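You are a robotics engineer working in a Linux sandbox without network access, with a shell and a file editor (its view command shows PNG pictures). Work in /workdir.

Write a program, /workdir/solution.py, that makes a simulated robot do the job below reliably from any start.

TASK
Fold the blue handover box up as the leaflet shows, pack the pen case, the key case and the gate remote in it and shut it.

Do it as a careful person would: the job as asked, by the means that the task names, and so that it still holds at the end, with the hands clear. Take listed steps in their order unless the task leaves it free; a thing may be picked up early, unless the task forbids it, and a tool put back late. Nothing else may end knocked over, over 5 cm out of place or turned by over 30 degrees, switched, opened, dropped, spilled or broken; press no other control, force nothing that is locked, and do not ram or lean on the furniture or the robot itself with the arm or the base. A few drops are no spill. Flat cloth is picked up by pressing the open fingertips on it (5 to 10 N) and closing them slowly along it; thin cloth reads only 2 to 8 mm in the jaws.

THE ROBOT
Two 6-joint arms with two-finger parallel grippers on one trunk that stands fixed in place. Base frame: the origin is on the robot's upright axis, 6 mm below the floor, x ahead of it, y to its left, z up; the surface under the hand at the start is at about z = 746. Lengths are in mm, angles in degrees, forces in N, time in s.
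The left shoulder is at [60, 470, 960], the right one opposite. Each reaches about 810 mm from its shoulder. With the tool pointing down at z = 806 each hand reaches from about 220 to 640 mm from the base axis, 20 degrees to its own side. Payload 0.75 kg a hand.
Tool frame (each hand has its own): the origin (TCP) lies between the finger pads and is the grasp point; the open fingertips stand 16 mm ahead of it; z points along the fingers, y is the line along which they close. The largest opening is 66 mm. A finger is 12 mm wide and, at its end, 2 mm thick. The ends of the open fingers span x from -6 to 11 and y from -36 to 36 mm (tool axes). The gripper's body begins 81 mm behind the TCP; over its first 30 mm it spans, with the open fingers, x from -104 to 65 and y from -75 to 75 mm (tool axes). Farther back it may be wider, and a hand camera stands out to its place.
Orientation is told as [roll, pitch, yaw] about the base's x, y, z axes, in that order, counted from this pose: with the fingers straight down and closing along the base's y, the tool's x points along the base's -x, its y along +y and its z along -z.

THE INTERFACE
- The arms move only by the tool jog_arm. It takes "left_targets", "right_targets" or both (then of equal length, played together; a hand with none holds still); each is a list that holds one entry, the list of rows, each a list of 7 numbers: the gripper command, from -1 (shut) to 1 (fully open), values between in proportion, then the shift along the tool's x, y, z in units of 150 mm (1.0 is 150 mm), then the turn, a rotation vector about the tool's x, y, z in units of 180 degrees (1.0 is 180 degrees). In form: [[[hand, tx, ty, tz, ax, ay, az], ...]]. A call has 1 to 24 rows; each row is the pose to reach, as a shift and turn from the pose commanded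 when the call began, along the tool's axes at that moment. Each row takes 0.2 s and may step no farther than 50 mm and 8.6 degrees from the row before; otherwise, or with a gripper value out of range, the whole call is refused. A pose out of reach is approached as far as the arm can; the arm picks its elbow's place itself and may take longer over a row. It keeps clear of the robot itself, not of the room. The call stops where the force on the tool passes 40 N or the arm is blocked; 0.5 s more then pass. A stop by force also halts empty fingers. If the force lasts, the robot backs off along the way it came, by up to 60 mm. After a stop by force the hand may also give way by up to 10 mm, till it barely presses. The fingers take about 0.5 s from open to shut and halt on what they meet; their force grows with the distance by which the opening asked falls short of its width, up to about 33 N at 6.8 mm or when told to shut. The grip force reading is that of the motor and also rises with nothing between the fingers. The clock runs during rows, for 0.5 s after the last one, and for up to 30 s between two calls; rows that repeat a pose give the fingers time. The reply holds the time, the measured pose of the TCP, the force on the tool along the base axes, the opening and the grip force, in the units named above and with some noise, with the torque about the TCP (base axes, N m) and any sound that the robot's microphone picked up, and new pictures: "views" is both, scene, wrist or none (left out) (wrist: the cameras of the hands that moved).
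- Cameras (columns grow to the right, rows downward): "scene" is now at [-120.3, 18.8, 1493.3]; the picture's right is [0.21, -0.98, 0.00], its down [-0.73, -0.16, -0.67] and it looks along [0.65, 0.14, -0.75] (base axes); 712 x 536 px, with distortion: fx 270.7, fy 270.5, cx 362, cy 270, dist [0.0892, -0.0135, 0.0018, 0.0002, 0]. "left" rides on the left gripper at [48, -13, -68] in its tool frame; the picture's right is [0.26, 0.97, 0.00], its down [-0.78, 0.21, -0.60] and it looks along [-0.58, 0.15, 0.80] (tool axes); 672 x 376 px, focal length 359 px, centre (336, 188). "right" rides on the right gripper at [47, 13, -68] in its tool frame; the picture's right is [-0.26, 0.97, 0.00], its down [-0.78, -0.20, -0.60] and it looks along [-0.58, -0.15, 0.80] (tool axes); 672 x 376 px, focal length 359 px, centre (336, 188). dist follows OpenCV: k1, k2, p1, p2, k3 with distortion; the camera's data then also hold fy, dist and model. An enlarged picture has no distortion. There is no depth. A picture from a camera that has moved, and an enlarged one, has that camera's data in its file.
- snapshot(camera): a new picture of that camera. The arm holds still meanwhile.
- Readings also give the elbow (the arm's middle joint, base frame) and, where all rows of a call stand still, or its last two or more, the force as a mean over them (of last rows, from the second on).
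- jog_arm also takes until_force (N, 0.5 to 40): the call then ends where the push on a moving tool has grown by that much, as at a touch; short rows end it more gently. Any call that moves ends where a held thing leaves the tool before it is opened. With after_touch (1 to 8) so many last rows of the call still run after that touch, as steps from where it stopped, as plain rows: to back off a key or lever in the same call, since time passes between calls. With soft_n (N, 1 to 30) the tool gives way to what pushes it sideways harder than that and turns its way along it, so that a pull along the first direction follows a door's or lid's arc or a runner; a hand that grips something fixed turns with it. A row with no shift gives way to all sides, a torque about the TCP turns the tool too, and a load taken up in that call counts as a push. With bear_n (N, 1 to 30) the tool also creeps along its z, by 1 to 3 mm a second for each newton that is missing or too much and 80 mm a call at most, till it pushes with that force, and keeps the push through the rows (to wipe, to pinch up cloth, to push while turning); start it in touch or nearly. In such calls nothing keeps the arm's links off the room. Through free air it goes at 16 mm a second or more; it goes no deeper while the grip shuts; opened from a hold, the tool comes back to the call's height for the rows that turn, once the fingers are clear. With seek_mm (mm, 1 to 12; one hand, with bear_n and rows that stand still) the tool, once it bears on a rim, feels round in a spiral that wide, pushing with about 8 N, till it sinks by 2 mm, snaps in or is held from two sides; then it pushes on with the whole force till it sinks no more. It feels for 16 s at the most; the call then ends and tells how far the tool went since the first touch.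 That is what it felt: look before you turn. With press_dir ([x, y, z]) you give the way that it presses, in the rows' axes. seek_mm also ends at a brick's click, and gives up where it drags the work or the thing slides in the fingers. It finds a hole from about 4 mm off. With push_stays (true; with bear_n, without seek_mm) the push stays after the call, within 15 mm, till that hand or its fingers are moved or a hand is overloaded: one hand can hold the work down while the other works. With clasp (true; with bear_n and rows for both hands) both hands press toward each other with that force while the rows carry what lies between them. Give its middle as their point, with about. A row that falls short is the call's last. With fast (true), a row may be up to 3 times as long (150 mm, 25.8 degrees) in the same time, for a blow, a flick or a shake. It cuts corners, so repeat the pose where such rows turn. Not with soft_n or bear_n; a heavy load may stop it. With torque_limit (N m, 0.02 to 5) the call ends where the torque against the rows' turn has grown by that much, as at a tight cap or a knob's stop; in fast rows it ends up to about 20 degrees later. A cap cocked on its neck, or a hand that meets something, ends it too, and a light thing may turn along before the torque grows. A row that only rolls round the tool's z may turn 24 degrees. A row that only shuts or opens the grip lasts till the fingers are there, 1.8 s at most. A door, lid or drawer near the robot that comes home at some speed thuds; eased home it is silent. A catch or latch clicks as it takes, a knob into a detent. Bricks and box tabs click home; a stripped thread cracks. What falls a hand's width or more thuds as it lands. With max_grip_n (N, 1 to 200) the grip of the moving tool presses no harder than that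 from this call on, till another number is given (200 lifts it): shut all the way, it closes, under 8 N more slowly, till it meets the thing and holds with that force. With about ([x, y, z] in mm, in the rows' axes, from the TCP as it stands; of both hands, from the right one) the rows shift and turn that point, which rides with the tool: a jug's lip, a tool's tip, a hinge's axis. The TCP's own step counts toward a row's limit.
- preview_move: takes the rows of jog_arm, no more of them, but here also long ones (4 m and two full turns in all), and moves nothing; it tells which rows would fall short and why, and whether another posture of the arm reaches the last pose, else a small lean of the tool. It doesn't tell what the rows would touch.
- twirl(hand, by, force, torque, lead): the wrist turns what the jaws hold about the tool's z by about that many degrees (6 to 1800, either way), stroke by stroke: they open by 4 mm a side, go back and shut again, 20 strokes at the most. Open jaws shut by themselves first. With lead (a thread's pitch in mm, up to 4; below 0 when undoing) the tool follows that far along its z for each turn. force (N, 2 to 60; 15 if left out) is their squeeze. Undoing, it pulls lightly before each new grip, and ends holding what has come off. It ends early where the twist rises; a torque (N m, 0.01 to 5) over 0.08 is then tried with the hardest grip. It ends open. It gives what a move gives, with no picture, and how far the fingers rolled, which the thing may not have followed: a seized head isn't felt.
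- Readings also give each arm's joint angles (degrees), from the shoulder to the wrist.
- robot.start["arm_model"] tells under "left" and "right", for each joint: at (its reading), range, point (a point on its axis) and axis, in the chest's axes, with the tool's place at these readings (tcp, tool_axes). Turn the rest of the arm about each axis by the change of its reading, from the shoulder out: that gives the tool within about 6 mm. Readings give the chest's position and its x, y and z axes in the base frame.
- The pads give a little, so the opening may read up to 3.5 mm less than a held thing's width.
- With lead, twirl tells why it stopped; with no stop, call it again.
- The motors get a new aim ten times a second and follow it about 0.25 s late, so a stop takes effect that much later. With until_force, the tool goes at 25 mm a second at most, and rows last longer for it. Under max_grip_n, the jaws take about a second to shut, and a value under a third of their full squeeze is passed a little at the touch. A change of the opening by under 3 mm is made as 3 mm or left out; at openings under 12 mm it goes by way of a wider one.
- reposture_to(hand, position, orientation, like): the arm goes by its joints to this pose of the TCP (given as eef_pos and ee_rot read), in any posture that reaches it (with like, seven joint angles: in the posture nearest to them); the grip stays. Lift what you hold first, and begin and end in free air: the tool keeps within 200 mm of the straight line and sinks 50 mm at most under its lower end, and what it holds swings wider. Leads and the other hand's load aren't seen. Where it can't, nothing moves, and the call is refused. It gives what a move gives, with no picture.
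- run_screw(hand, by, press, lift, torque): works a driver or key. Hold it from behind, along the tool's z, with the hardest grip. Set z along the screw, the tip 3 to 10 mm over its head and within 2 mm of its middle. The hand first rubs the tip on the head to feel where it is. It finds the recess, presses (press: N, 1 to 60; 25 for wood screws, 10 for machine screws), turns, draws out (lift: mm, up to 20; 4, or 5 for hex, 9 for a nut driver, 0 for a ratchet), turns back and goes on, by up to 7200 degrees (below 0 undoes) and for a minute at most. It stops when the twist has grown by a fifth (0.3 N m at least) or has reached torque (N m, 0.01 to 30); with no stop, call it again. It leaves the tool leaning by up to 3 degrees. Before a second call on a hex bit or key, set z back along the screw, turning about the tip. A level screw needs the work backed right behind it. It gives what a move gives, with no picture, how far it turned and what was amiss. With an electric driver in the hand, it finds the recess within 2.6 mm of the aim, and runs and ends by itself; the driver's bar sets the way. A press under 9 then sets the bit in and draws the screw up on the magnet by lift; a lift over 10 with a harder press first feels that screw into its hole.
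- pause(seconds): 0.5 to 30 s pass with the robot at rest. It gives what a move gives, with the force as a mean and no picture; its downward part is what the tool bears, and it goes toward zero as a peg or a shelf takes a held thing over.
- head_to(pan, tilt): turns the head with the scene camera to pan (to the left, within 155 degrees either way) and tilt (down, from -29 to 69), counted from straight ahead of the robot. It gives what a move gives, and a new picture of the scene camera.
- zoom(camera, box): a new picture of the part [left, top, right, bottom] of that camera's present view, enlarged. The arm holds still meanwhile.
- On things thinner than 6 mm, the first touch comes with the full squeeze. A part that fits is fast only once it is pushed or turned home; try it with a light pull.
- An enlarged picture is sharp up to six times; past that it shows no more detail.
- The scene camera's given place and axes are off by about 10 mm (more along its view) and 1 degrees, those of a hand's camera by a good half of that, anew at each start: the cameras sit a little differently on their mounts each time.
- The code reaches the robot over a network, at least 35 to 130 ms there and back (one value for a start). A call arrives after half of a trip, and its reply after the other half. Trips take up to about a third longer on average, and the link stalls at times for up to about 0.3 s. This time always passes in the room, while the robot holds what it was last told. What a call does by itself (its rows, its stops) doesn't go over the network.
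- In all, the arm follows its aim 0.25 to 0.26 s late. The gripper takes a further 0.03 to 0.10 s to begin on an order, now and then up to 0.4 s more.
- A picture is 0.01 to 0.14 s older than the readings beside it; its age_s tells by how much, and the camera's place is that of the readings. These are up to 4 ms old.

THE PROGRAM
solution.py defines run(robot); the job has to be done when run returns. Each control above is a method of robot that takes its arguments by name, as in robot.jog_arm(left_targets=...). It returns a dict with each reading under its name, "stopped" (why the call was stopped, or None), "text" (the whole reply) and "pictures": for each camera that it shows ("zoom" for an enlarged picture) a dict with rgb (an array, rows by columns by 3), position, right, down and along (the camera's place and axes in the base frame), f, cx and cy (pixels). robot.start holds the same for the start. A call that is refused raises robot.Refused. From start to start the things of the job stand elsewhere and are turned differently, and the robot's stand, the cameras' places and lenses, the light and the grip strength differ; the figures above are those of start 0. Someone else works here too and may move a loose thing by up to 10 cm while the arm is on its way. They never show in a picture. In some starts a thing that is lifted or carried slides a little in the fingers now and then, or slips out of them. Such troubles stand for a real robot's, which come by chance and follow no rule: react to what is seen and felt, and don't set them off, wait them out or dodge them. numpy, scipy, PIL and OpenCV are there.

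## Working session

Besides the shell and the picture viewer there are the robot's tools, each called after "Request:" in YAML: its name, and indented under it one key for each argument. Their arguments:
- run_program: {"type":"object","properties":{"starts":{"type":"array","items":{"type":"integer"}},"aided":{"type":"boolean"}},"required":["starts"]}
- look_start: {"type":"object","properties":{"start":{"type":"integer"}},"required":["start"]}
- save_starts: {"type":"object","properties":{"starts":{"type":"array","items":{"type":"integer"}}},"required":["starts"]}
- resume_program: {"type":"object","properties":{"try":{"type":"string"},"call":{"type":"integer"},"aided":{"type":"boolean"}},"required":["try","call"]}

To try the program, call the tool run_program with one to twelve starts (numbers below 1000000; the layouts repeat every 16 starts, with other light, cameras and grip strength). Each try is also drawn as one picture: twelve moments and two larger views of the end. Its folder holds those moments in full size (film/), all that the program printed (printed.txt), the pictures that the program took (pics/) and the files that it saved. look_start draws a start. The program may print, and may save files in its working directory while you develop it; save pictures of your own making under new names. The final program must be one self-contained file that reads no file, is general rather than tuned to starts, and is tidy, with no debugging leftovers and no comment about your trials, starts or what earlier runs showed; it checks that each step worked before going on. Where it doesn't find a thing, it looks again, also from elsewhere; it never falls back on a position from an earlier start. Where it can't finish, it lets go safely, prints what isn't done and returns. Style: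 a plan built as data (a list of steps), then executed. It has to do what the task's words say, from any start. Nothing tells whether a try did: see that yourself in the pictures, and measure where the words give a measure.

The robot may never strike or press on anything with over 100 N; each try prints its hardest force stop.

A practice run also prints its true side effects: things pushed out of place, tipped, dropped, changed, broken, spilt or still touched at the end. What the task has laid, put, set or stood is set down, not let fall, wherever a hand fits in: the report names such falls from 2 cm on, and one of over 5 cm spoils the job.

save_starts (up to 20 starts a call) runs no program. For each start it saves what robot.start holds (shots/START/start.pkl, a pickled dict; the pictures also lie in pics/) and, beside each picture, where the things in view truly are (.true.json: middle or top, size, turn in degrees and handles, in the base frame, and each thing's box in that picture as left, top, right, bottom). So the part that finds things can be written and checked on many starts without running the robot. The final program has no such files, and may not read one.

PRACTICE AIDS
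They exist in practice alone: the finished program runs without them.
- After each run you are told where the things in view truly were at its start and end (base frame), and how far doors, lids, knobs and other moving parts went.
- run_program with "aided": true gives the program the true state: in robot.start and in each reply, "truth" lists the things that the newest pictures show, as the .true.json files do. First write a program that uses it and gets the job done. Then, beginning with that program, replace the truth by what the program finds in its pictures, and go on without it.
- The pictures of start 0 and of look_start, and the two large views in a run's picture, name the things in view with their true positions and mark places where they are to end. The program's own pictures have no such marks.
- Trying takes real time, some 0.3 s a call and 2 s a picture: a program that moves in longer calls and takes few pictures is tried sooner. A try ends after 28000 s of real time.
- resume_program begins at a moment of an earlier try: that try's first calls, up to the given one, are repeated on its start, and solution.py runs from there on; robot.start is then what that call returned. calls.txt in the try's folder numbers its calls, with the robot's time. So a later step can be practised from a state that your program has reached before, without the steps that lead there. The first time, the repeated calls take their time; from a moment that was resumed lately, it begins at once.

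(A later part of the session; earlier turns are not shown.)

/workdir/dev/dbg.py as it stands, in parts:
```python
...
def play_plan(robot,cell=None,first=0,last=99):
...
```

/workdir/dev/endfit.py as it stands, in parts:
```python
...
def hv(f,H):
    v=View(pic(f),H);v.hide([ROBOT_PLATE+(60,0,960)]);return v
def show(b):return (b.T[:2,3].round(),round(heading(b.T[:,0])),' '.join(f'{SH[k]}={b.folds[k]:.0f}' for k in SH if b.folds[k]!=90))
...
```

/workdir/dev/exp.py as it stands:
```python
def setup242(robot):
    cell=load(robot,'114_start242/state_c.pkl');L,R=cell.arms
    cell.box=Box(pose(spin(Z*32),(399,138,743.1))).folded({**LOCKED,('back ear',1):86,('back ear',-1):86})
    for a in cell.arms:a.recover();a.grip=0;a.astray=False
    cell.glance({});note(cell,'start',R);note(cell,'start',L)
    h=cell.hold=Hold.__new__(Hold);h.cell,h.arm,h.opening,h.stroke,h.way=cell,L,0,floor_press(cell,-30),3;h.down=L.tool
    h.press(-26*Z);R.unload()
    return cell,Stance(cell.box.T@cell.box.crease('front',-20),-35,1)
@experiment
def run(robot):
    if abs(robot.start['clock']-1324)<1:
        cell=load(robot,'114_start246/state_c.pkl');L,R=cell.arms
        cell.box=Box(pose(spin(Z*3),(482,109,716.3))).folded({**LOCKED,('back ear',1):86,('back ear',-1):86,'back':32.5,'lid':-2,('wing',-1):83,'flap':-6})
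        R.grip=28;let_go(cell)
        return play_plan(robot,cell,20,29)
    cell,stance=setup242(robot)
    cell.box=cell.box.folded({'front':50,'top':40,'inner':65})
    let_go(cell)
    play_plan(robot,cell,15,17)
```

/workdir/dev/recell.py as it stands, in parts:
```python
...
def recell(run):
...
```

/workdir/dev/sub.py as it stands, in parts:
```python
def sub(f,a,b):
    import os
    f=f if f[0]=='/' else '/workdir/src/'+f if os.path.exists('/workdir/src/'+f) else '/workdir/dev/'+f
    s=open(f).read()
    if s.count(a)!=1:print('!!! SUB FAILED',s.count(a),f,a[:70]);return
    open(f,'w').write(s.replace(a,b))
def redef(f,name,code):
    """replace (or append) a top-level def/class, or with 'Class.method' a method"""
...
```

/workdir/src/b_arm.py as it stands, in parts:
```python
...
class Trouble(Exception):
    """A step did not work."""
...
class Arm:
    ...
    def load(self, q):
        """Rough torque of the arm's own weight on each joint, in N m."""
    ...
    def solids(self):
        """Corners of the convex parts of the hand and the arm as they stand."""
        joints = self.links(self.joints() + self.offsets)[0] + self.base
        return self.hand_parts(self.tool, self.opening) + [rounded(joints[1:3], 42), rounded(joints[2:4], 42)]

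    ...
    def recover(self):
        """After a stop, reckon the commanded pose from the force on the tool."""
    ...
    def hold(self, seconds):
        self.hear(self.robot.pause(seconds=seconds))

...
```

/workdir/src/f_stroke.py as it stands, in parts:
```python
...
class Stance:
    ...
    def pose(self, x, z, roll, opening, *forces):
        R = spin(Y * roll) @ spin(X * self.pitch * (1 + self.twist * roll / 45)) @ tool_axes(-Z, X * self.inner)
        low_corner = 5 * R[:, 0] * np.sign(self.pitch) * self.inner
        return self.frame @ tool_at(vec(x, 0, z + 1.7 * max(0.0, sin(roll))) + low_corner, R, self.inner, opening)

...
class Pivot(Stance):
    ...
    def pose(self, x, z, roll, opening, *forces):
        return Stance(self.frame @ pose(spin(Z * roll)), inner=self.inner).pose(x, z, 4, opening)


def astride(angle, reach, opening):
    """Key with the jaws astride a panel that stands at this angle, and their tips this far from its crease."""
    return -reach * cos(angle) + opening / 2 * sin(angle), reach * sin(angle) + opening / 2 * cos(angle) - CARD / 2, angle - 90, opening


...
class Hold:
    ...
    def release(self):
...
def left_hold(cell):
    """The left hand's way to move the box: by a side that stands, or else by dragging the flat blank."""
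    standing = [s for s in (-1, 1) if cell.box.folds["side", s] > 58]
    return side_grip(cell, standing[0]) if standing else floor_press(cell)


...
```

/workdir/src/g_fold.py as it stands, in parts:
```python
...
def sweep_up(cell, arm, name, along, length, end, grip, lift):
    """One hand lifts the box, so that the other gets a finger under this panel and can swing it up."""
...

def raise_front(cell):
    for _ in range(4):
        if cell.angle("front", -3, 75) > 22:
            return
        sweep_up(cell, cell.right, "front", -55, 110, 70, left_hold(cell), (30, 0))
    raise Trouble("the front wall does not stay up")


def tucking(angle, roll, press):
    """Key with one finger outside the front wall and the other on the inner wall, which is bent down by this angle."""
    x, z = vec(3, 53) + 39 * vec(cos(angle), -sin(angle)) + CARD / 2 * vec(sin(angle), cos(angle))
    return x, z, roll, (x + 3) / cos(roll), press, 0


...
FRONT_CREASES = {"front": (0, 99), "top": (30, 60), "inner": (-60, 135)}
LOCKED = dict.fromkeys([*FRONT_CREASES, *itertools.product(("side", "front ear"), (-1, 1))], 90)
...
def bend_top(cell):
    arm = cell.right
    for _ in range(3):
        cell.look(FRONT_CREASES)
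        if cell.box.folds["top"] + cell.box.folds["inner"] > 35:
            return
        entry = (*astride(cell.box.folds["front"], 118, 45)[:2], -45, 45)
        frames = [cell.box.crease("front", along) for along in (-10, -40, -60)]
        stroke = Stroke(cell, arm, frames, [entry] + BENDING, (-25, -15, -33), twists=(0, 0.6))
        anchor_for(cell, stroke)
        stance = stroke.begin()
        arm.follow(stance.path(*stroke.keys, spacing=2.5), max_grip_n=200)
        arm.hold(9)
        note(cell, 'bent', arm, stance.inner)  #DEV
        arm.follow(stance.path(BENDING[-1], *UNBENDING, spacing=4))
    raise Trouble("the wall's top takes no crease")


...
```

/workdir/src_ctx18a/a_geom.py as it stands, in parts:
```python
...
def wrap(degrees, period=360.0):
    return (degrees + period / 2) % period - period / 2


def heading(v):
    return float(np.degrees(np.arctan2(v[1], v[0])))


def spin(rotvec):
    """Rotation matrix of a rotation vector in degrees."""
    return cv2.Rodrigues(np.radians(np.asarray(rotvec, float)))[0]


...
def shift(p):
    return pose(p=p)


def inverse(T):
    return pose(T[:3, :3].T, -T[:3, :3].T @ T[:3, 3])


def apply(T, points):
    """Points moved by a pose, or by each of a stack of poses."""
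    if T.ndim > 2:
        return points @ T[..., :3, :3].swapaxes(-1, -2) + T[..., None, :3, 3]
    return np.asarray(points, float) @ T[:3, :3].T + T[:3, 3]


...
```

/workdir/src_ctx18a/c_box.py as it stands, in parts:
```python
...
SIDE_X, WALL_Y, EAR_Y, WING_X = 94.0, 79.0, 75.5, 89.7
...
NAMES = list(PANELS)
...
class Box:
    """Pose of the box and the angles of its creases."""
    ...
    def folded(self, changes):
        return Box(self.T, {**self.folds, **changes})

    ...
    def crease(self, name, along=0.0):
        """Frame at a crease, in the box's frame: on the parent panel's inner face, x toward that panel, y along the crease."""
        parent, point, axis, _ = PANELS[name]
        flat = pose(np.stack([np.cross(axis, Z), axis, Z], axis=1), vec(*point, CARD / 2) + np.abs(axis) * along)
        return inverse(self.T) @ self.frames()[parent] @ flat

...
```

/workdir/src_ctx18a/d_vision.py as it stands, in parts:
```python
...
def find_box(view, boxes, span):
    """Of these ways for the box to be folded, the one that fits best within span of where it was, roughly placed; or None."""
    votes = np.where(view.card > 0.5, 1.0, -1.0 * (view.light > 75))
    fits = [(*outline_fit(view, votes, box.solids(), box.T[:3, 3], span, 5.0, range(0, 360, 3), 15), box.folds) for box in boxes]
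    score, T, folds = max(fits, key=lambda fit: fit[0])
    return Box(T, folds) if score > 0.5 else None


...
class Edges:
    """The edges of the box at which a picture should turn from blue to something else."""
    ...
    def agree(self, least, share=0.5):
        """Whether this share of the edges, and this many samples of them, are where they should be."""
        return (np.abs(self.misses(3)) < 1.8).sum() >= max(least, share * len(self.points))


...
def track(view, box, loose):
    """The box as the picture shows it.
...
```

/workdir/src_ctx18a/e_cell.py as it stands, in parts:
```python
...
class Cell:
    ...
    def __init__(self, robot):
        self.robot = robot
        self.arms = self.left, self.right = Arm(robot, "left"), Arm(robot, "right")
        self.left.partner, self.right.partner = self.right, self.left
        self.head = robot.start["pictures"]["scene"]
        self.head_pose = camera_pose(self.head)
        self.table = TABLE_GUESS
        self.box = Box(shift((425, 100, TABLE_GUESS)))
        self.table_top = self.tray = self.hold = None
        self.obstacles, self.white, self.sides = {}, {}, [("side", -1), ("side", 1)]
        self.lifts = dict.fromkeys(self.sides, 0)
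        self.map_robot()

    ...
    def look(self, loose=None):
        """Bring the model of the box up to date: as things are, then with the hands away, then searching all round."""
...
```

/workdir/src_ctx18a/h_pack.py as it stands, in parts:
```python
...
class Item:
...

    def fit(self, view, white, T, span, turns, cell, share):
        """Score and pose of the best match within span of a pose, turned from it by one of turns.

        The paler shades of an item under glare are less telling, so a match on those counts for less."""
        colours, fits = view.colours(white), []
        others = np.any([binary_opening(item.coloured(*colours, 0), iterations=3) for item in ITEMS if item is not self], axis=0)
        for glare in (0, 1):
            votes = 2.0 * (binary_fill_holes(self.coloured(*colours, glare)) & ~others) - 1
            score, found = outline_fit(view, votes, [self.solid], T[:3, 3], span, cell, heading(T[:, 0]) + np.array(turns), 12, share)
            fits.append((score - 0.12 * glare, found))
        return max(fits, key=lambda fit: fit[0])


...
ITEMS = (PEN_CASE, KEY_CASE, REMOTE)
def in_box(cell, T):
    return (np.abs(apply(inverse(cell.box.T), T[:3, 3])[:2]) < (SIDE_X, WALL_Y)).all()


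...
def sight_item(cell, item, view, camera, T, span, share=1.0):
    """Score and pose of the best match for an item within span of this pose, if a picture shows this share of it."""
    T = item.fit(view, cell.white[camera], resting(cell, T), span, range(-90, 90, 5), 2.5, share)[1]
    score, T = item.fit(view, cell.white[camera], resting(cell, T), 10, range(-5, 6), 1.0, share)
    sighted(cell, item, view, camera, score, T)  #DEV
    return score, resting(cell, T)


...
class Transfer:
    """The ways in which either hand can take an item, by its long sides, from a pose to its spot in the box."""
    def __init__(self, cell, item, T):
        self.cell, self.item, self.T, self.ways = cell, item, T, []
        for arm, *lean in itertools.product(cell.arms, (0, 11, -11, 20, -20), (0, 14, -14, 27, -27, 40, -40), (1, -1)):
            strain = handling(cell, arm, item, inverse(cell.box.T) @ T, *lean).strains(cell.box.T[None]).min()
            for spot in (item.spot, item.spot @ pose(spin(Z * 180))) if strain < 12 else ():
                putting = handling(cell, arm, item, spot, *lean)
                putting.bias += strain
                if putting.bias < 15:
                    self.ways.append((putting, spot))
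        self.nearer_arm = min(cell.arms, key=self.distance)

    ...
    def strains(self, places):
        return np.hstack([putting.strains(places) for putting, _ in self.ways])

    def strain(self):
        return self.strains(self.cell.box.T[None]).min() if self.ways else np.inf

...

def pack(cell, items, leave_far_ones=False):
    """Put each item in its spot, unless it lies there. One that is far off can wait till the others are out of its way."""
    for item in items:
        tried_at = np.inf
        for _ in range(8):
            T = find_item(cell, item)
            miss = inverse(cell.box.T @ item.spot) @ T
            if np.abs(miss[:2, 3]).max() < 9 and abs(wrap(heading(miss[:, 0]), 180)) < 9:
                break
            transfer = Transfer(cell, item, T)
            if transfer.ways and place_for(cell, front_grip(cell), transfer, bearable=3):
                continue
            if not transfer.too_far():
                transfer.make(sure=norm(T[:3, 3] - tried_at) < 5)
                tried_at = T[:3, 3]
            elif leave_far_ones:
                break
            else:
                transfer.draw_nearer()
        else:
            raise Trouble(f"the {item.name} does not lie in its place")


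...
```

```bash
cd /workdir && cat src/d_vision.py | sed -n 1,284p
```

```text
# ---------------------------------------------------------------- seeing

def camera_pose(picture):
    return pose(squared(np.stack([picture["right"], picture["down"], picture["along"]], axis=1)), picture["position"])


class View:
    """A picture with the pose of its camera."""

    def __init__(self, picture, T):
        self.picture, self.T = picture, T
        self.rgb = picture["rgb"].astype(np.float32)
        self.light = self.rgb.max(axis=2)
        tint = self.rgb[..., 2] - self.rgb[..., 0]
        card = tint > np.maximum(18, 0.3 * self.light)
        self.blue = np.clip(tint / np.median(np.append(tint[card], 60)), -1, 1.2).astype(np.float32)
        hue = tint / (self.rgb[..., 2] + self.rgb[..., 0] + 20)
        self.card = (hue / np.median(np.append(hue[card], 0.38))).astype(np.float32)
        self.hidden = np.zeros(hue.shape, np.float32)

    def hide(self, solids):
        """Leave out what these convex solids cover."""
        for corners in solids:
            hull = cv2.convexHull(np.clip(self.project(corners), -9999, 9999).astype(np.int32))
            cv2.fillConvexPoly(self.hidden, hull, 1)
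        self.hidden = cv2.dilate(self.hidden, np.ones((int(self.picture["f"] / 70),) * 2))

    def project(self, points):
        p = self.picture
        local = apply(inverse(self.T), points)
        xy = local[..., :2] / np.maximum(local[..., 2:], 1.0)
        if "dist" in p:
            r2 = np.minimum((xy ** 2).sum(-1, keepdims=True), 3)
            xy = xy * (1 + p["dist"][0] * r2 + p["dist"][1] * r2 ** 2)
        return xy * (p["f"], p.get("fy", p["f"])) + (p["cx"] - 0.5, p["cy"] - 0.5)

    def sample(self, image, pixels, outside=np.nan):
        pixels = np.clip(pixels, -99, 9999).astype(np.float32)
        return cv2.remap(image, pixels[..., 0], pixels[..., 1], cv2.INTER_LINEAR, borderValue=outside)

    def from_above(self, image, corner, shape, cell):
        """The image laid on the level plane through corner; rows run along y, columns along x."""
        rows, columns = np.indices(shape)
        return self.sample(image, self.project(corner + cell * (columns[..., None] * X + rows[..., None] * Y)), 0)

    def slopes(self, points, normals):
        """Pixels along the image normals for each millimetre that the points move."""
        here = self.project(points)
        return np.stack([((self.project(points + 0.1 * axis) - here) * normals).sum(1) * 10 for axis in (X, Y, Z)], axis=1)

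    def colours(self, white):
        """Hue (degrees from red), saturation and brightness, with the light's colour taken out."""
        hue, saturation, brightness = cv2.split(cv2.cvtColor(cv2.GaussianBlur(self.rgb, (0, 0), 0.8) / white, cv2.COLOR_RGB2HSV))
        return wrap(hue), saturation, brightness


def twist_columns(slopes, points, frame):
    """Change of each edge's place for a shift (mm) and turn (degrees) of the points in this frame."""
    turning = np.radians(np.cross(points - frame[:3, 3], slopes))
    return np.hstack([slopes @ frame[:3, :3], turning @ frame[:3, :3]])


def robust_step(J, misses, scale, drift, doubt):
    """Gauss-Newton step that discounts outliers and pulls back toward the first guess."""
    step, prior = np.zeros(J.shape[1]), 1 / np.square(doubt)
    for spread in (3, 2, 1.4, 1, 1):
        weights = 1 / (1 + ((misses - J @ step) / (scale * spread)) ** 2) ** 2 / (2 * scale) ** 2
        H = J.T @ (J * weights[:, None])
        step = np.linalg.solve(H + np.diag(prior), J.T @ (weights * misses) - prior * drift)
    return step, H


def finger_edges(view, reach):
    """Outline points of the open fingers, their image normals, and how far off the picture shows them."""
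    points, normals = [], []
    for finger in (1, -1):
        corners = (FINGER[:8] + Y * OPEN / 2) * (1, finger, 1)
        pixels = view.project(corners)
        hull = cv2.convexHull(pixels.astype(np.float32), returnPoints=False)[:, 0]
        for a, b in zip(hull, np.roll(hull, -1)):
            if min(a, b) < 4:
                run = pixels[b] - pixels[a]
                count = 1 + int(norm(run) / 4)
                points += [corners[a] + (corners[b] - corners[a]) * (k + 0.5) / count for k in range(count)]
                normals += [unit(vec(run[1], -run[0]))] * count
    points, normals = np.array(points), np.array(normals)
    offsets = np.arange(-reach - 3, reach + 3.1, 0.5)
    light = view.sample(view.light, view.project(points)[:, None] + normals[:, None] * offsets[:, None], 0)
    root = np.sqrt(np.minimum(light, 100))
    rise = np.where(root[:, :-10] < 7.5, root[:, 10:] - root[:, :-10], 0)
    window = rise.argmax(1)[:, None] + np.arange(10)
    weights = np.maximum(np.take_along_axis(np.diff(light), window, axis=1), 1e-3) ** 2
    misses = (weights * (offsets[window] + 0.25)).sum(1) / weights.sum(1)
    found = rise.max(1) > 2.5
    return points[found], normals[found], misses[found]


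def fit_mount(views, mount):
    """True pose of a hand camera in the tool frame, from how the open fingers look."""
    drift = np.zeros(6)
    for reach in (70, 50, 30, 15, 8, 4, 3):
        rows, misses = [], []
        for view in views:
            view.T = inverse(small_pose(drift)) @ mount
            points, normals, miss = finger_edges(view, reach)
            rows.append(twist_columns(view.slopes(points, normals), points, np.eye(4)))
            misses.append(miss)
        drift += robust_step(np.vstack(rows), np.concatenate(misses), reach / 4, drift, vec(6, 6, 6, 0.15, 0.15, 0.15))[0]
    return inverse(small_pose(drift)) @ mount


def outline_fit(view, votes, solids, centre, span, cell, yaws, ring, share=1.0):
    """Slide and turn the outline of convex solids over a picture's votes, laid on the level plane through centre.

    Returns how well the votes inside it and in a ring round it agree, from -1 to 1, and the pose.
    For a full score, this share of both has to be in view."""
    def shadow(corners, yaw):
        rays = corners @ spin(Z * yaw).T - eye
        return (eye - rays * eye[2] / rays[:, 2:])[:, :2] / cell

    eye, count = view.T[:3, 3] - centre, int(span / cell)
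    half = 2 + int(max(np.abs(shadow(np.vstack(solids), yaw)).max() for yaw in yaws) + ring / cell)
    corner, size = centre - cell * (half + count) * (X + Y), (2 * (half + count) + 1,) * 2
    chart, seen = [view.from_above(np.float32(weight * (1 - view.hidden)), corner, size, cell) for weight in (votes, 1)]
    chart, fits = cv2.GaussianBlur(chart, (0, 0), 0.7), []
    for yaw in yaws:
        shape = np.zeros((2 * half + 1,) * 2, np.float32)
        for solid in solids:
            cv2.fillConvexPoly(shape, cv2.convexHull(np.round((shadow(solid, yaw) + half) * 8).astype(np.int32)), 1, shift=3)
        pattern = 2 * shape - cv2.dilate(shape, cv2.getStructuringElement(cv2.MORPH_ELLIPSE, (1 + 2 * round(ring / cell),) * 2))
        area = share * np.abs(pattern).sum()
        if share < 1:
            area = np.maximum(area, cv2.matchTemplate(seen, np.abs(pattern), cv2.TM_CCORR))
        _, score, _, place = cv2.minMaxLoc(cv2.matchTemplate(chart, pattern, cv2.TM_CCORR) / area)
        fits.append((score, pose(spin(Z * yaw), centre + cell * vec(place[0] - count, place[1] - count, 0))))
    return max(fits, key=lambda fit: fit[0])


def find_box(view, boxes, span):
    """Of these ways for the box to be folded, the one that fits best within span of where it was, roughly placed; or None."""
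    votes = np.where(view.card > 0.5, 1.0, -1.0 * (view.light > 75))
    fits = [(*outline_fit(view, votes, box.solids(), box.T[:3, 3], span, 5.0, range(0, 360, 3), 15), box.folds) for box in boxes]
    score, T, folds = max(fits, key=lambda fit: fit[0])
    return Box(T, folds) if score > 0.5 else None


def rim_edges(view, reach):
    """Rim points of the flat blank, their image normals, and how far off the picture shows them."""
    points = EDGE_POINT[EDGE_CUT] + Z * CARD / 2
    pixels = view.project(points)
    run = unit(view.project(points + np.cross(Z, EDGE_OUT[EDGE_CUT])) - pixels)
    normals = np.stack([-run[:, 1], run[:, 0]], axis=1)
    offsets = np.arange(-reach - 6, reach + 6.1, 0.5)
    probes = pixels[:, None] + normals[:, None] * offsets[:, None]
    blue, light = view.sample(view.blue, probes), view.sample(view.light, probes)
    before, after = blue[:, 12:-13] - 0.3, blue[:, 13:-12] - 0.3
    edge = ((before >= 0) & (after < 0) & (blue[:, 6:-19] > 0.55) & (np.minimum(blue[:, 19:-6], blue[:, 25:]) < 0)
            & (np.maximum(light[:, 19:-6], light[:, 25:]) > 70))
    places = np.where(edge, offsets[12:-13] + 0.5 * before / (before - after + 1e-9), np.inf)
    misses = places[np.arange(len(points)), np.abs(places).argmin(1)]
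    found = np.isfinite(misses)
    return points[found], normals[found], misses[found]


def fit_camera(view):
    """Refine view.T, a camera's pose in the flat blank's frame. Returns the fit's weight matrix, or None."""
    for reach in (60, 50, 40, 30, 20, 12, 8, 5, 3, 3):
        points, normals, misses = rim_edges(view, reach)
        J = -twist_columns(view.slopes(points, normals), points, view.T)
        step, H = robust_step(J, misses, reach / 5, np.zeros(6), vec(12, 12, 12, 4, 4, 4))
        view.T = view.T @ small_pose(step)
    if (np.abs(misses) < 0.7).sum() < max(90, 0.75 * len(misses)):
        return None
    return np.linalg.cholesky(np.linalg.inv(np.linalg.inv(H) + np.diag([0.1] * 3 + [0.004] * 3))).T


class Edges:
    """The edges of the box at which a picture should turn from blue to something else."""

    def __init__(self, view, box, panels=range(len(NAMES))):
        chosen = np.flatnonzero(np.isin(EDGE_PANEL, list(panels)))
        panel, eye = EDGE_PANEL[chosen], view.T[:3, 3]
        frames = np.array(list(box.frames().values()))[panel]
        middle = np.einsum("nij,nj->ni", frames[:, :3, :3], EDGE_POINT[chosen]) + frames[:, :3, 3]
        out, face = np.einsum("nij,nj->ni", frames[:, :3, :3], EDGE_OUT[chosen]), frames[:, :3, 2]
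        face = face * np.sign(((eye - middle) * face).sum(1, keepdims=True))
        along = np.cross(face, out)
        across = np.cross(along, unit(eye - middle))
        length, across = np.linalg.norm(across, axis=1), unit(across)
        near, far = middle + face * CARD / 2, middle - face * CARD / 2
        hits, depths = box.cast(eye, np.vstack([near - 5 * across, near + 2 * across, far + 2.5 * across]) - eye)
        (inside, beside, beyond), behind = hits.reshape(3, -1), depths.reshape(3, -1) > 1
        striped = EDGE_CUT[chosen] & ((face * across).sum(1) < -0.5) & behind[1]
        backed = (inside == panel) | (striped & (inside >= 0) & behind[0])
        points, along = np.vstack([near, far]), np.vstack([along, -along])
        pixels = view.project(points)
        keep = np.append(backed & ((beside < 0) | striped), striped & (beyond >= 0) & behind[2])
        keep &= view.sample(view.hidden, pixels[None], 1)[0] < 0.1
        self.view, self.points, self.pixels = view, points[keep], pixels[keep]
        self.panel, self.length = np.tile(panel, 2)[keep], np.tile(length, 2)[keep]
        run = (view.project(points + along) - pixels)[keep]
        self.normals = unit(np.stack([-run[:, 1], run[:, 0]], axis=1))

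    def crossings(self, reach):
        """For each pixel step along the normals, the offset at which the blue ends there, or infinity."""
        offsets = np.arange(-reach - 2, reach + 1.1)
        if not len(self.points):
            return np.zeros((0, 2 * reach + 1))
        card = self.view.sample(self.view.card, self.pixels[:, None] + self.normals[:, None] * offsets[:, None]) - 0.4
        before, after = card[:, 2:-1], card[:, 3:]
        return np.where((before >= 0) & (after < 0) & (card[:, :-3] > 0.1), offsets[2:-1] + before / (before - after + 1e-9), np.inf)

    def misses(self, reach):
        places = self.crossings(reach)
        return places[np.arange(len(places)), np.abs(places).argmin(1)]

    def score(self, slack):
        """Length of edge that is where it should be, less a part of the length that is not."""
        return float(self.length @ (np.exp(-(self.misses(int(2 * slack)) / slack) ** 2) - 0.3))

    def agree(self, least, share=0.5):
        """Whether this share of the edges, and this many samples of them, are where they should be."""
        return (np.abs(self.misses(3)) < 1.8).sum() >= max(least, share * len(self.points))


def slid(view, box, panels):
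    """The box shifted and turned on the table to where these panels fit best."""
    edges, reach = Edges(view, box, panels), 70
    near = cv2.distanceTransform(np.isinf(edges.crossings(reach)).astype(np.uint8).reshape(1, -1), cv2.DIST_L1, 3)
    if near is None:
        return box
    votes = np.pad(np.exp(-(np.minimum(near, 15).reshape(len(edges.points), -1) / 3) ** 2), ((0, 0), (1, 1)))
    J = twist_columns(view.slopes(edges.points, edges.normals), edges.points, box.T)[:, [0, 1, 5]]
    moves = np.mgrid[-27:28:3, -27:28:3, -10:11].reshape(3, -1).T
    places = np.clip(np.round(J @ moves.T) + reach + 1, 0, 2 * reach + 2).astype(int)
    x, y, yaw = moves[(edges.length @ np.take_along_axis(votes, places, axis=1)).argmax()]
    return Box(box.T @ pose(spin(Z * yaw), (x, y, 0)), box.folds)


def refined(view, box, panels, doubts, reaches):
    """Fit the box's place and its creases to the edges of these panels; doubts tell how far each crease may give."""
    drift = np.zeros(2 + len(NAMES))
    for reach in reaches:
        edges, frames = Edges(view, box, panels), box.frames()
        misses, slopes = edges.misses(reach), view.slopes(edges.points, edges.normals)
        columns = list(twist_columns(slopes, edges.points, box.T)[:, [0, 1, 5]].T)
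        for name in NAMES[1:]:
            turning = twist_columns(slopes, edges.points, frames[name] @ shift(vec(*PANELS[name][1], 0)))[:, 3:]
            columns.append(turning @ PANELS[name][2] * np.isin(edges.panel, carried_by(name)))
        found = np.isfinite(misses)
        step = robust_step(np.transpose(columns)[found], misses[found], max(0.7, reach / 5), drift, np.append((10, 10, 4), doubts))[0]
        drift += step
        box = Box(box.T @ pose(spin(Z * step[2]), (*step[:2], 0)),
                  {name: box.folds[name] + turn for name, turn in zip(NAMES[1:], step[3:])})
    return box


def track(view, box, loose):
    """The box as the picture shows it.

    loose gives a range of angles for each crease that was worked on; untouched and locked creases stay as they are."""
    def settled(open_names):
        return set(range(len(NAMES))).difference(*map(carried_by, open_names))

    waiting = [name for name in NAMES if name in loose]
    firm = {name: angle for name, angle in box.folds.items() if angle in (0, 90) and name not in loose}
    doubts = [1e-9 if name in firm else 6.0 if name in loose else 1.5 for name in NAMES[1:]]
    box = refined(view, slid(view, box, settled(waiting)), settled(waiting), doubts, (8, 5, 3))
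    while waiting:
        name = waiting.pop(0)
        panels = settled(waiting).intersection(carried_by(name))
        choices = [box.folded({name: angle}) for angle in (*range(loose[name][0], loose[name][1] + 1, 3), box.folds[name])]
        box = max(choices, key=lambda choice: Edges(view, choice, panels).score(4))
        box = refined(view, box, settled(waiting), doubts, (8, 4))
    return refined(view, box, settled(()), doubts, (4, 3)).folded(firm)


def card_shows(view, box, others):
    """Whether there is card outside this box's outline, where it would be with any of these other folds."""
    view.hide([apply(box.T, solid) for solid in box.solids()])
    points = np.vstack([box.folded(folds).points()[::3] for folds in others])
    return view.sample((view.card > 0.6) * (1 - view.hidden), view.project(points)[None], 0).sum() >= 60
```

```bash
cd /workdir && cat dev/endfit.py | head -30; grep -n "def save" -A22 dev/dbg.py; grep -n "def load" -A22 dev/dbg.py; grep -n "def play_plan" -A16 dev/dbg.py; grep -n "def note" -A12 dev/dbg.py; cat dev/mk.sh; time python3 dev/recell.py 126_start415 126_start428 2>&1 | tail -22
```

```text
import glob,json
exec(''.join(l for f in sorted(glob.glob('/workdir/src/*.py')) for l in open(f) if '#DEV' not in l)+open('/workdir/dev/dbg.py').read())
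def pic(f):
    p=json.load(open(f[:-4]+'.json'));p['rgb']=cv2.imread(f)[...,::-1];return p
def setup(d):
    sc=sorted(glob.glob(d+'/pics/*scene.png'));zs=sorted(glob.glob(d+'/pics/*zoom.png'))
    p=pic(sc[2]);H=camera_pose(p)
    found=find_box(View(p,H),[Box(shift((425,100,742)))],600)
    v=View(pic(zs[0]),inverse(found.T)@H);assert fit_camera(v) is not None
    T=H@inverse(v.T);B=level(T);return B@inverse(T)@H,B[2,3],zs
def hv(f,H):
    v=View(pic(f),H);v.hide([ROBOT_PLATE+(60,0,960)]);return v
def show(b):return (b.T[:2,3].round(),round(heading(b.T[:,0])),' '.join(f'{SH[k]}={b.folds[k]:.0f}' for k in SH if b.folds[k]!=90))
END={207:(386,95,12),209:(444,47,18),210:(428,66,20),211:(424,33,22),212:(406,61,18),213:(384,163,17),214:(446,43,14),215:(407,48,23),216:(423,43,20),217:(392,47,22),223:(369,80,18)}
BEFORE={**LOCKED,('back ear',-1):86.,('back ear',1):86.,'back':88,'lid':92,'flap':62.,('wing',-1):93.,('wing',1):93.}
41:def save(cell,tag):
42-    r=cell.robot
43-    with open(f'state_{tag}.pkl','wb') as f:_P(f).dump((cell,r.n,r.folds,r.things))
44-    print(f'SAVED {tag} at call {r.n}')
45-def load(robot,path):
46-    class U(pickle.Unpickler):
47-        def persistent_load(s,k):return robot if k=='robot' else globals()[k]
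48-    cell,n,f,t=U(open('/workdir/runs/'+path,'rb')).load();robot.n=n;robot.folds={**f,**robot.folds};robot.things={**t,**robot.things};CELL[0]=cell
49-    if 'left_eef_pos' in robot.start:cell.left.hear(robot.start)
50-    cell.map_robot()
51-    return cell
52-def troubled(cell):
53-    r=cell.robot;r.troubles=r.__dict__.get('troubles',0)+1;note(cell,'trouble',None,0,'slh')
54-    if r.troubles>MAXT:raise Exception('too many troubles')
55-MAXT=12
56-def sighted(cell,item,view,camera,score,T):
57-    import os;os.makedirs('my',exist_ok=True);r=cell.robot;im=np.ascontiguousarray(view.picture['rgb'][...,::-1])
58-    cv2.polylines(im,[cv2.convexHull(view.project(apply(T,item.solid)).astype(np.int32))],True,(0,255,0),1)
59-    name=f"my/{r.n:04d}_item";pickle.dump((view.picture,view.T,view.hidden>0,item.name,cell.white[camera],T),open(name+'.pkl','wb'));cv2.imwrite(name+'.png',im)
60-    t=r.things.get(item.name);L=inverse(cell.box.T)@T
61-    print(f'[{r.n}] sight',item.name,camera,round(score,2),*((T[:3,3],round(wrap(heading(T[:,1]),180)),'inbox',L[:2,3],'true',t and (np.add(t['centre'],cell.right.base).round(),t['yaw'])) if score>.35 else ()))
62-def play_plan(robot,cell=None,first=0,last=99):
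63-    cell=CELL[0]=cell or Cell(robot)
45:def load(robot,path):
46-    class U(pickle.Unpickler):
47-        def persistent_load(s,k):return robot if k=='robot' else globals()[k]
48-    cell,n,f,t=U(open('/workdir/runs/'+path,'rb')).load();robot.n=n;robot.folds={**f,**robot.folds};robot.things={**t,**robot.things};CELL[0]=cell
49-    if 'left_eef_pos' in robot.start:cell.left.hear(robot.start)
50-    cell.map_robot()
51-    return cell
52-def troubled(cell):
53-    r=cell.robot;r.troubles=r.__dict__.get('troubles',0)+1;note(cell,'trouble',None,0,'slh')
54-    if r.troubles>MAXT:raise Exception('too many troubles')
55-MAXT=12
56-def sighted(cell,item,view,camera,score,T):
57-    import os;os.makedirs('my',exist_ok=True);r=cell.robot;im=np.ascontiguousarray(view.picture['rgb'][...,::-1])
58-    cv2.polylines(im,[cv2.convexHull(view.project(apply(T,item.solid)).astype(np.int32))],True,(0,255,0),1)
59-    name=f"my/{r.n:04d}_item";pickle.dump((view.picture,view.T,view.hidden>0,item.name,cell.white[camera],T),open(name+'.pkl','wb'));cv2.imwrite(name+'.png',im)
60-    t=r.things.get(item.name);L=inverse(cell.box.T)@T
61-    print(f'[{r.n}] sight',item.name,camera,round(score,2),*((T[:3,3],round(wrap(heading(T[:,1]),180)),'inbox',L[:2,3],'true',t and (np.add(t['centre'],cell.right.base).round(),t['yaw'])) if score>.35 else ()))
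62-def play_plan(robot,cell=None,first=0,last=99):
63-    cell=CELL[0]=cell or Cell(robot)
64-    for i,e in enumerate(PLAN):
65-        if first<=i<=last:
66-            t=time.process_time();print(f'== {i}',e[0])
67-            ok=carry_out(cell,*e);print(f'   cpu {time.process_time()-t:.0f} clock {robot.clock:.0f}',robot.tr())
62:def play_plan(robot,cell=None,first=0,last=99):
63-    cell=CELL[0]=cell or Cell(robot)
64-    for i,e in enumerate(PLAN):
65-        if first<=i<=last:
66-            t=time.process_time();print(f'== {i}',e[0])
67-            ok=carry_out(cell,*e);print(f'   cpu {time.process_time()-t:.0f} clock {robot.clock:.0f}',robot.tr())
68-            if not ok:print('NOT DONE');return
69-            save(cell,str(i))
70-    print('ALL DONE',robot.tr(1))
71-def draw(cell,view,tag,box=None):
72-    import os;os.makedirs('my',exist_ok=True);r=cell.robot;box=box or cell.box
73-    name=f"my/{r.n:03d}_{tag.replace(' ','_')}";pickle.dump((view.picture,view.T,box.T,box.folds,r.folds,r.box,[(a.tool,a.opening,a.joints()) for a in(cell.left,cell.right)]),open(name+'.pkl','wb'))
74-    im=np.ascontiguousarray(view.picture['rgb'][...,::-1])
75-    for T,o in zip(box.frames().values(),OUTLINES):
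76-        for a,b in zip(o,np.roll(o,-1,0)):
77-            n=int(norm(b-a)/5)+2
78-            for p in view.project(apply(T,np.c_[np.linspace(a,b,n),np.full(n,1.5)])):
27:def note(cell,tag,arm=None,finger=0,pic=None):
28-    r=cell.robot;arm=arm or cell.left;B=inverse(cell.box.T)
29-    if pic and 'w' in pic: draw(cell,cell.hand_view(arm),tag)
30-    if pic and 's' in pic: draw(cell,cell.close_up(apply(cell.box.T,[(x,y,z) for x in(-130,130) for y in ((-140,140) if 'l' not in pic else (-100,300)) for z in (0,70 if 'h' not in pic else 200)])),tag)
31-    if pic and 'o' in pic:
32-        o=cell.left if arm is cell.right else cell.right;v=View(r.start['pictures'].get(o.side) or dict(rgb=np.zeros((2,2,3)),f=359,cx=336,cy=188),o.tool@o.mount);c=v.project(arm.tip(-finger));k=70
33-        draw(cell,View(r.zoom(camera=o.side,box=[int(v) for v in np.clip([c[0]-k,c[1]-k*.6,c[0]+k,c[1]+k*.6],0,[672,376]*2)])['pictures']['zoom'],v.T),tag)
34-    print(f'[{r.n} {r.clock:.0f}s] {tag}','tip',apply(B,arm.tip(finger)),'F',B[:3,:3]@arm.force,'w',arm.opening,arm.reply[arm.side+'_finger_force'],r.tr())
35-CELL=[None]
36-import io
37-class _P(pickle.Pickler):
38-    def persistent_id(s,o):
39-        if isinstance(o,Spy):return 'robot'
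#!/bin/bash
# dev/mk.sh < experiment  : solution.py = src + dbg + experiment
cd /workdir; cat > dev/exp.py; cat src/*.py dev/dbg.py dev/exp.py > solution.py; python3 -m py_compile solution.py
left [ 0.3 -0.  -0.   0.3  2.8  6.6] [ 22.7 -11.1  -2.4]
right [-0.6 -0.2  0.4  3.3  1.9 -0.1] [ 27.2 -13.2   0.2]
box [369.3 223.4 731.7] -17.4060152919426 tray [ 420.1 -125.5  730.2] 117.0
SAVED c at call 0
left [-0.2  0.3 -0.2  0.9 -0.7 -2.4] [ -7.8  -0.6 -26. ]
right [-0.7 -0.3 -0.2  1.7 -0.3 -2.8] [ -9.8   1.1 -28.3]
box [346.4  93.8 705.6] 24.476583063352876 tray [ 542.5 -260.3  704.1] 84.0
SAVED c at call 0
real	0m7.377s
user	0m8.327s
sys	0m0.397s
```

```bash
cd /workdir && cat > /tmp/a.py <<'E'
import sys;sys.argv=sys.argv[:1]
exec(open('/workdir/dev/recell.py').read())
c=recell('126_start415');d='/workdir/runs/126_start415/pics/'
F={**LOCKED,('back ear',-1):86.,('back ear',1):86.,'back':32.,'lid':0.1,'flap':62.,('wing',-1):93.,('wing',1):93.}
c.box=Box(pose(spin(Z*8),(342,83,c.box.T[2,3])),F)
for b,n in ((896,897),(913,914),(937,938),(963,964),(982,983)):
    c.box=track(hv(d+f'{b}_zoom.png',c.head_pose),c.box,{});print(show(c.box))
    v=hv(d+f'{n}_zoom.png',c.head_pose)
    for it in ITEMS:
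        s,T=sight_item(c,it,v,'scene',c.box.T,75);L=inverse(c.box.T)@T
        if s>.3:print(n,it.name,round(s,2),L[:2,3],wrap(heading(L[:,1]),180))
c=recell('126_start428');d='/workdir/runs/126_start428/pics/'
F={**c.box.folds,('side',-1):85.,('side',1):85.,('back ear',-1):86.,('back ear',1):86.,('front ear',-1):82.,('front ear',1):82.,'front':26.}
v=hv(d+'510_zoom.png',c.head_pose)
c.box=find_box(v,[Box(c.box.T,F)],200)
for n in (510,518,541,542,544,550,565,608,632):
    v=hv(d+f'{n}_zoom.png',c.head_pose);c.box=track(v,c.box,FRONT_CREASES if n!=518 else {});print(n,show(c.box),Edges(v,c.box).agree(110),c.box.solids()[3][0].round())
E
python3 /tmp/a.py 2>&1 | tail -32
```

```text
left [ 0.3 -0.  -0.   0.3  2.8  6.6] [ 22.7 -11.1  -2.4]
right [-0.6 -0.2  0.4  3.3  1.9 -0.1] [ 27.2 -13.2   0.2]
box [369.3 223.4 731.7] -17.4060152919426 tray [ 420.1 -125.5  730.2] 117.0
SAVED c at call 0
(array([341.,  92.]), 6, 'LB=85 RB=86 B=28 lid=1 flap=62 LW=96 RW=93')
897 pen case 0.88 [ 9.1 31.7] -1.0
(array([341.,  92.]), 6, 'LB=85 RB=86 B=27 lid=2 flap=61 LW=96 RW=93')
914 pen case 0.89 [10.4 30. ] 0.0
(array([342.,  89.]), 6, 'LB=85 RB=86 B=28 lid=2 flap=61 LW=96 RW=93')
938 pen case 0.9 [ 7.8 30.8] 0.0
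938 key case 0.87 [-37.6 -22.6] 1.0
(array([343.,  83.]), 5, 'LB=85 RB=86 B=28 lid=2 flap=61 LW=96 RW=93')
964 pen case 0.91 [ 8.8 31.9] -1.0
964 key case 0.88 [-38.  -21.8] 0.0
964 gate remote 0.87 [ 50.9 -14.5] 1.0000000000000142
(array([343.,  83.]), 5, 'LB=85 RB=86 B=28 lid=1 flap=61 LW=96 RW=93')
983 pen case 0.52 [15.1 17.7] 8.999999999999986
983 key case 0.88 [-38.  -21.8] -2.842170943040401e-14
983 gate remote 0.86 [ 50.2 -23. ] -1.0000000000000284
left [-0.2  0.3 -0.2  0.9 -0.7 -2.4] [ -7.8  -0.6 -26. ]
right [-0.7 -0.3 -0.2  1.7 -0.3 -2.8] [ -9.8   1.1 -28.3]
box [346.4  93.8 705.6] 24.476583063352876 tray [ 542.5 -260.3  704.1] 84.0
SAVED c at call 0
510 (array([373.,  93.]), 26, 'L=84 R=87 LF=81 RF=84 LB=85 RB=88 F=28 T=0 I=8 B=0 lid=0 flap=0 LW=0 RW=0') True [  34. -169.   57.]
518 (array([379.,  98.]), 26, 'L=85 R=90 LF=80 RF=84 LB=82 RB=88 F=31 T=0 I=8 B=0 lid=0 flap=0 LW=0 RW=0') True [  34. -166.   61.]
541 (array([365., 131.]), 28, 'L=80 R=87 LF=81 RF=83 LB=85 RB=84 F=22 T=0 I=-35 B=0 lid=0 flap=0 LW=0 RW=0') True [  34. -180.   12.]
542 (array([365., 131.]), 28, 'L=80 R=87 LF=81 RF=83 LB=85 RB=84 F=22 T=1 I=-36 B=0 lid=0 flap=0 LW=0 RW=0') True [  34. -180.   12.]
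544 (array([365., 131.]), 28, 'L=80 R=87 LF=81 RF=84 LB=85 RB=84 F=22 T=2 I=-37 B=0 lid=0 flap=0 LW=0 RW=0') True [  34. -180.   12.]
550 (array([368., 132.]), 28, 'L=80 R=88 LF=81 RF=84 LB=85 RB=84 F=20 T=3 I=-37 B=0 lid=0 flap=0 LW=0 RW=0') True [  34. -181.    9.]
565 (array([368., 132.]), 28, 'L=81 R=89 LF=82 RF=84 LB=85 RB=84 F=5 T=2 I=-13 B=0 lid=0 flap=0 LW=0 RW=0') True [  34. -185.    1.]
608 (array([353., 128.]), 19, 'L=81 R=88 LF=82 RF=84 LB=85 RB=84 F=94 T=0 I=79 B=0 lid=0 flap=0 LW=0 RW=0') False [ 34. -27.  64.]
632 (array([364., 135.]), 7, 'L=79 R=88 LF=82 RF=84 LB=85 RB=84 F=1 T=60 I=5 B=0 lid=0 flap=0 LW=0 RW=0') False [  34. -154.   51.]
```

```bash
cd /workdir && cp -r src src_v5 && bash dev/ed.sh <<'E'
redef('g_fold.py','raise_front','''def inner_wall_end(box):
    """Where the inner wall's free end is, as x and z from the front wall's foot."""
    return apply(inverse(box.crease("front")), box.solids()[NAMES.index("inner")][0])[::2]


def raise_front(cell):
    for _ in range(4):
        cell.look({"front": (-3, 75)})
        if inner_wall_end(cell.box)[1] > 38:
            return
        sweep_up(cell, cell.right, "front", -55, 110, 70, left_hold(cell), (30, 0))
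    raise Trouble("the front wall does not stay up")
''')
sub('g_fold.py','''    for _ in range(3):
        cell.look(FRONT_CREASES)
        if cell.box.folds["top"] + cell.box.folds["inner"] > 35:
            return
        entry = (*astride(cell.box.folds["front"], 118, 45)[:2], -45, 45)
''','''    for _ in range(4):
        cell.look(FRONT_CREASES)
        if cell.box.folds["top"] + cell.box.folds["inner"] > 35:
            return
        x, z = inner_wall_end(cell.box)
        if z < 33:
            if cell.hold:
                cell.hold.release()
            raise_front(cell)
            continue
        entry = (x + 14, z + 18, -45, 55)
''')
sub('e_cell.py','''        self.lifts = dict.fromkeys(self.sides, 0)
''','''        self.lifts, self.packed = dict.fromkeys(self.sides, 0), set()
''')
sub('h_pack.py','''    def fit(self, view, white, T, span, turns, cell, share):
''','''    def bounds(self, T):
        """Least and greatest x and y of the item at this pose."""
        return np.quantile(apply(T, self.solid)[:, :2], (0, 1), axis=0)

    def fit(self, view, white, T, span, turns, cell, share):
''')
sub('h_pack.py','''                putting.bias += strain
''','''                # Turning an item round within the box would double the arm's errors instead of cancelling them.
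                putting.bias += strain + 4 * (in_box(cell, T) and (cell.box.T @ spot)[:3, 0] @ T[:3, 0] < 0)
''')
sub('h_pack.py','''def pack(cell, items, leave_far_ones=False):
''','''def lies_well(cell, item, T):
    """Whether an item lies near its spot, and leaves room for the lid's wings and flap and for the items still to come."""
    low, high = item.bounds(inverse(cell.box.T) @ T)
    reserved = [other.bounds(other.spot) for other in ITEMS if other is not item and other.name not in cell.packed]
    return (np.abs((low, high) - item.bounds(item.spot)).max() < 24 and max(-low[0], high[0]) < WING_X - 4 and low[1] > 17 - WALL_Y
            and all((np.maximum(start - high, low - end) > (3, 6)).any() for start, end in reserved))


def pack(cell, items, leave_far_ones=False):
''')
sub('h_pack.py','''            miss = inverse(cell.box.T @ item.spot) @ T
            if np.abs(miss[:2, 3]).max() < 9 and abs(wrap(heading(miss[:, 0]), 180)) < 9:
                break
''','''            if lies_well(cell, item, T):
                cell.packed.add(item.name)
                break
''')
E
diff -r src_v5 src
cat > /tmp/a.py <<'E'
import sys;sys.argv=sys.argv[:1]
exec(open('/workdir/dev/recell.py').read())
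c=recell('126_start415');d='/workdir/runs/126_start415/pics/'
for it in ITEMS:print(it.name,it.bounds(it.spot).ravel())
F={**LOCKED,('back ear',-1):86.,('back ear',1):86.,'back':32.,'lid':0.1,'flap':62.,('wing',-1):93.,('wing',1):93.}
c.box=Box(pose(spin(Z*8),(342,83,c.box.T[2,3])),F)
for b,n in ((896,897),(913,914),(937,938),(963,964),(982,983)):
    c.box=track(hv(d+f'{b}_zoom.png',c.head_pose),c.box,{})
    v=hv(d+f'{n}_zoom.png',c.head_pose)
    for it in ITEMS:
        s,T=sight_item(c,it,v,'scene',c.box.T,75);L=inverse(c.box.T)@T
        if s>.3:
            ok=lies_well(c,it,T);print(n,it.name,round(s,2),L[:2,3],wrap(heading(L[:,1]),180),ok)
            if ok:c.packed.add(it.name)
            if n==897:
                t=Transfer(c,it,T);p,spot=t.ways[t.strains(c.box.T[None]).argmin()];print('  transfer',p.arm.side,t.strain(),(c.box.T@spot)[:3,0]@T[:3,0])
c.packed=set()
for it in ITEMS:
    print(it.name,'x',[d for d in range(-30,31) if lies_well(c,it,c.box.T@shift(X*d)@it.spot)][::99 if 0 else 1][0::1][0],[d for d in range(-30,31) if lies_well(c,it,c.box.T@shift(X*d)@it.spot)][-1],
      'y',*np.quantile([d for d in range(-30,31) if lies_well(c,it,c.box.T@shift(Y*d)@it.spot)],(0,1)),'turn',*np.quantile([d for d in range(-60,61) if lies_well(c,it,c.box.T@it.spot@pose(spin(Z*d)))],(0,1)), lies_well(c,it,c.tray))
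for f in ({'front':22},{'front':28,'inner':8},{'front':22,'inner':-35},{'front':40,'inner':-35}):print(f,inner_wall_end(Box(np.eye(4)).folded(f)))
recell('126_start428')
E
python3 /tmp/a.py 2>&1 | tail -32
```

```text
diff -r src_v5/e_cell.py src/e_cell.py
33c33
<         self.lifts = dict.fromkeys(self.sides, 0)
---
>         self.lifts, self.packed = dict.fromkeys(self.sides, 0), set()
diff -r src_v5/g_fold.py src/g_fold.py
221a222,226
> def inner_wall_end(box):
>     """Where the inner wall's free end is, as x and z from the front wall's foot."""
>     return apply(inverse(box.crease("front")), box.solids()[NAMES.index("inner")][0])[::2]
> 
> 
224c229,230
<         if cell.angle("front", -3, 75) > 22:
---
>         cell.look({"front": (-3, 75)})
>         if inner_wall_end(cell.box)[1] > 38:
269c275
<     for _ in range(3):
---
>     for _ in range(4):
273c279,285
<         entry = (*astride(cell.box.folds["front"], 118, 45)[:2], -45, 45)
---
>         x, z = inner_wall_end(cell.box)
>         if z < 33:
>             if cell.hold:
>                 cell.hold.release()
>             raise_front(cell)
>             continue
>         entry = (x + 14, z + 18, -45, 55)
diff -r src_v5/h_pack.py src/h_pack.py
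16a17,20
>     def bounds(self, T):
>         """Least and greatest x and y of the item at this pose."""
>         return np.quantile(apply(T, self.solid)[:, :2], (0, 1), axis=0)
> 
110c114,115
<                 putting.bias += strain
---
>                 # Turning an item round within the box would double the arm's errors instead of cancelling them.
>                 putting.bias += strain + 4 * (in_box(cell, T) and (cell.box.T @ spot)[:3, 0] @ T[:3, 0] < 0)
173a179,186
> def lies_well(cell, item, T):
>     """Whether an item lies near its spot, and leaves room for the lid's wings and flap and for the items still to come."""
>     low, high = item.bounds(inverse(cell.box.T) @ T)
>     reserved = [other.bounds(other.spot) for other in ITEMS if other is not item and other.name not in cell.packed]
>     return (np.abs((low, high) - item.bounds(item.spot)).max() < 24 and max(-low[0], high[0]) < WING_X - 4 and low[1] > 17 - WALL_Y
>             and all((np.maximum(start - high, low - end) > (3, 6)).any() for start, end in reserved))
> 
> 
180,181c193,194
<             miss = inverse(cell.box.T @ item.spot) @ T
<             if np.abs(miss[:2, 3]).max() < 9 and abs(wrap(heading(miss[:, 0]), 180)) < 9:
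---
>             if lies_well(cell, item, T):
>                 cell.packed.add(item.name)
left [ 0.3 -0.  -0.   0.3  2.8  6.6] [ 22.7 -11.1  -2.4]
right [-0.6 -0.2  0.4  3.3  1.9 -0.1] [ 27.2 -13.2   0.2]
box [369.3 223.4 731.7] -17.4060152919426 tray [ 420.1 -125.5  730.2] 117.0
SAVED c at call 0
pen case [-67.   11.5  67.   46.5]
key case [-76.5 -42.5  -3.5  -5.5]
gate remote [  9.5 -41.5  74.5  -6.5]
897 pen case 0.88 [ 9.1 31.7] -1.0 True
  transfer left 0.0 0.9998476951563912
914 pen case 0.89 [10.4 30. ] 0.0 True
938 pen case 0.9 [ 7.8 30.8] 0.0 True
938 key case 0.87 [-37.6 -22.6] 1.0 True
964 pen case 0.91 [ 8.8 31.9] -1.0 True
964 key case 0.88 [-38.  -21.8] 0.0 True
964 gate remote 0.87 [ 50.9 -14.5] 1.0000000000000142 True
983 pen case 0.52 [15.1 17.7] 8.999999999999986 True
983 key case 0.88 [-38.  -21.8] -2.842170943040401e-14 True
983 gate remote 0.86 [ 50.2 -23. ] -1.0000000000000284 True
pen case x -18 18 y -11 23 turn -9 9 False
key case x -9 10 y -19 11 turn -24 24 False
gate remote x -10 11 y -20 12 turn -30 30 False
{'front': 22} [-99.   38.5]
{'front': 28, 'inner': 8} [-90.7  54.4]
{'front': 22, 'inner': -35} [-101.3    9.4]
{'front': 40, 'inner': -35} [-93.   40.1]
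left [-0.2  0.3 -0.2  0.9 -0.7 -2.4] [ -7.8  -0.6 -26. ]
right [-0.7 -0.3 -0.2  1.7 -0.3 -2.8] [ -9.8   1.1 -28.3]
box [346.4  93.8 705.6] 24.476583063352876 tray [ 542.5 -260.3  704.1] 84.0
SAVED c at call 0
```

```bash
cd /workdir && bash dev/mk.sh <<'E'
@experiment
def run(robot):
    cell=load(robot,'126_start428/state_c.pkl')
    F={**cell.box.folds,('side',-1):80.,('side',1):87.,('back ear',-1):85.,('back ear',1):84.,('front ear',-1):81.,('front ear',1):83.,'front':22.,'top':0.5,'inner':-35.}
    cell.box=Box(pose(spin(Z*28),(365,131,cell.box.T[2,3])),F)
    for a in cell.arms:a.recover()
    play_plan(robot,cell,14,29)
E
```

```text
(no output)
```

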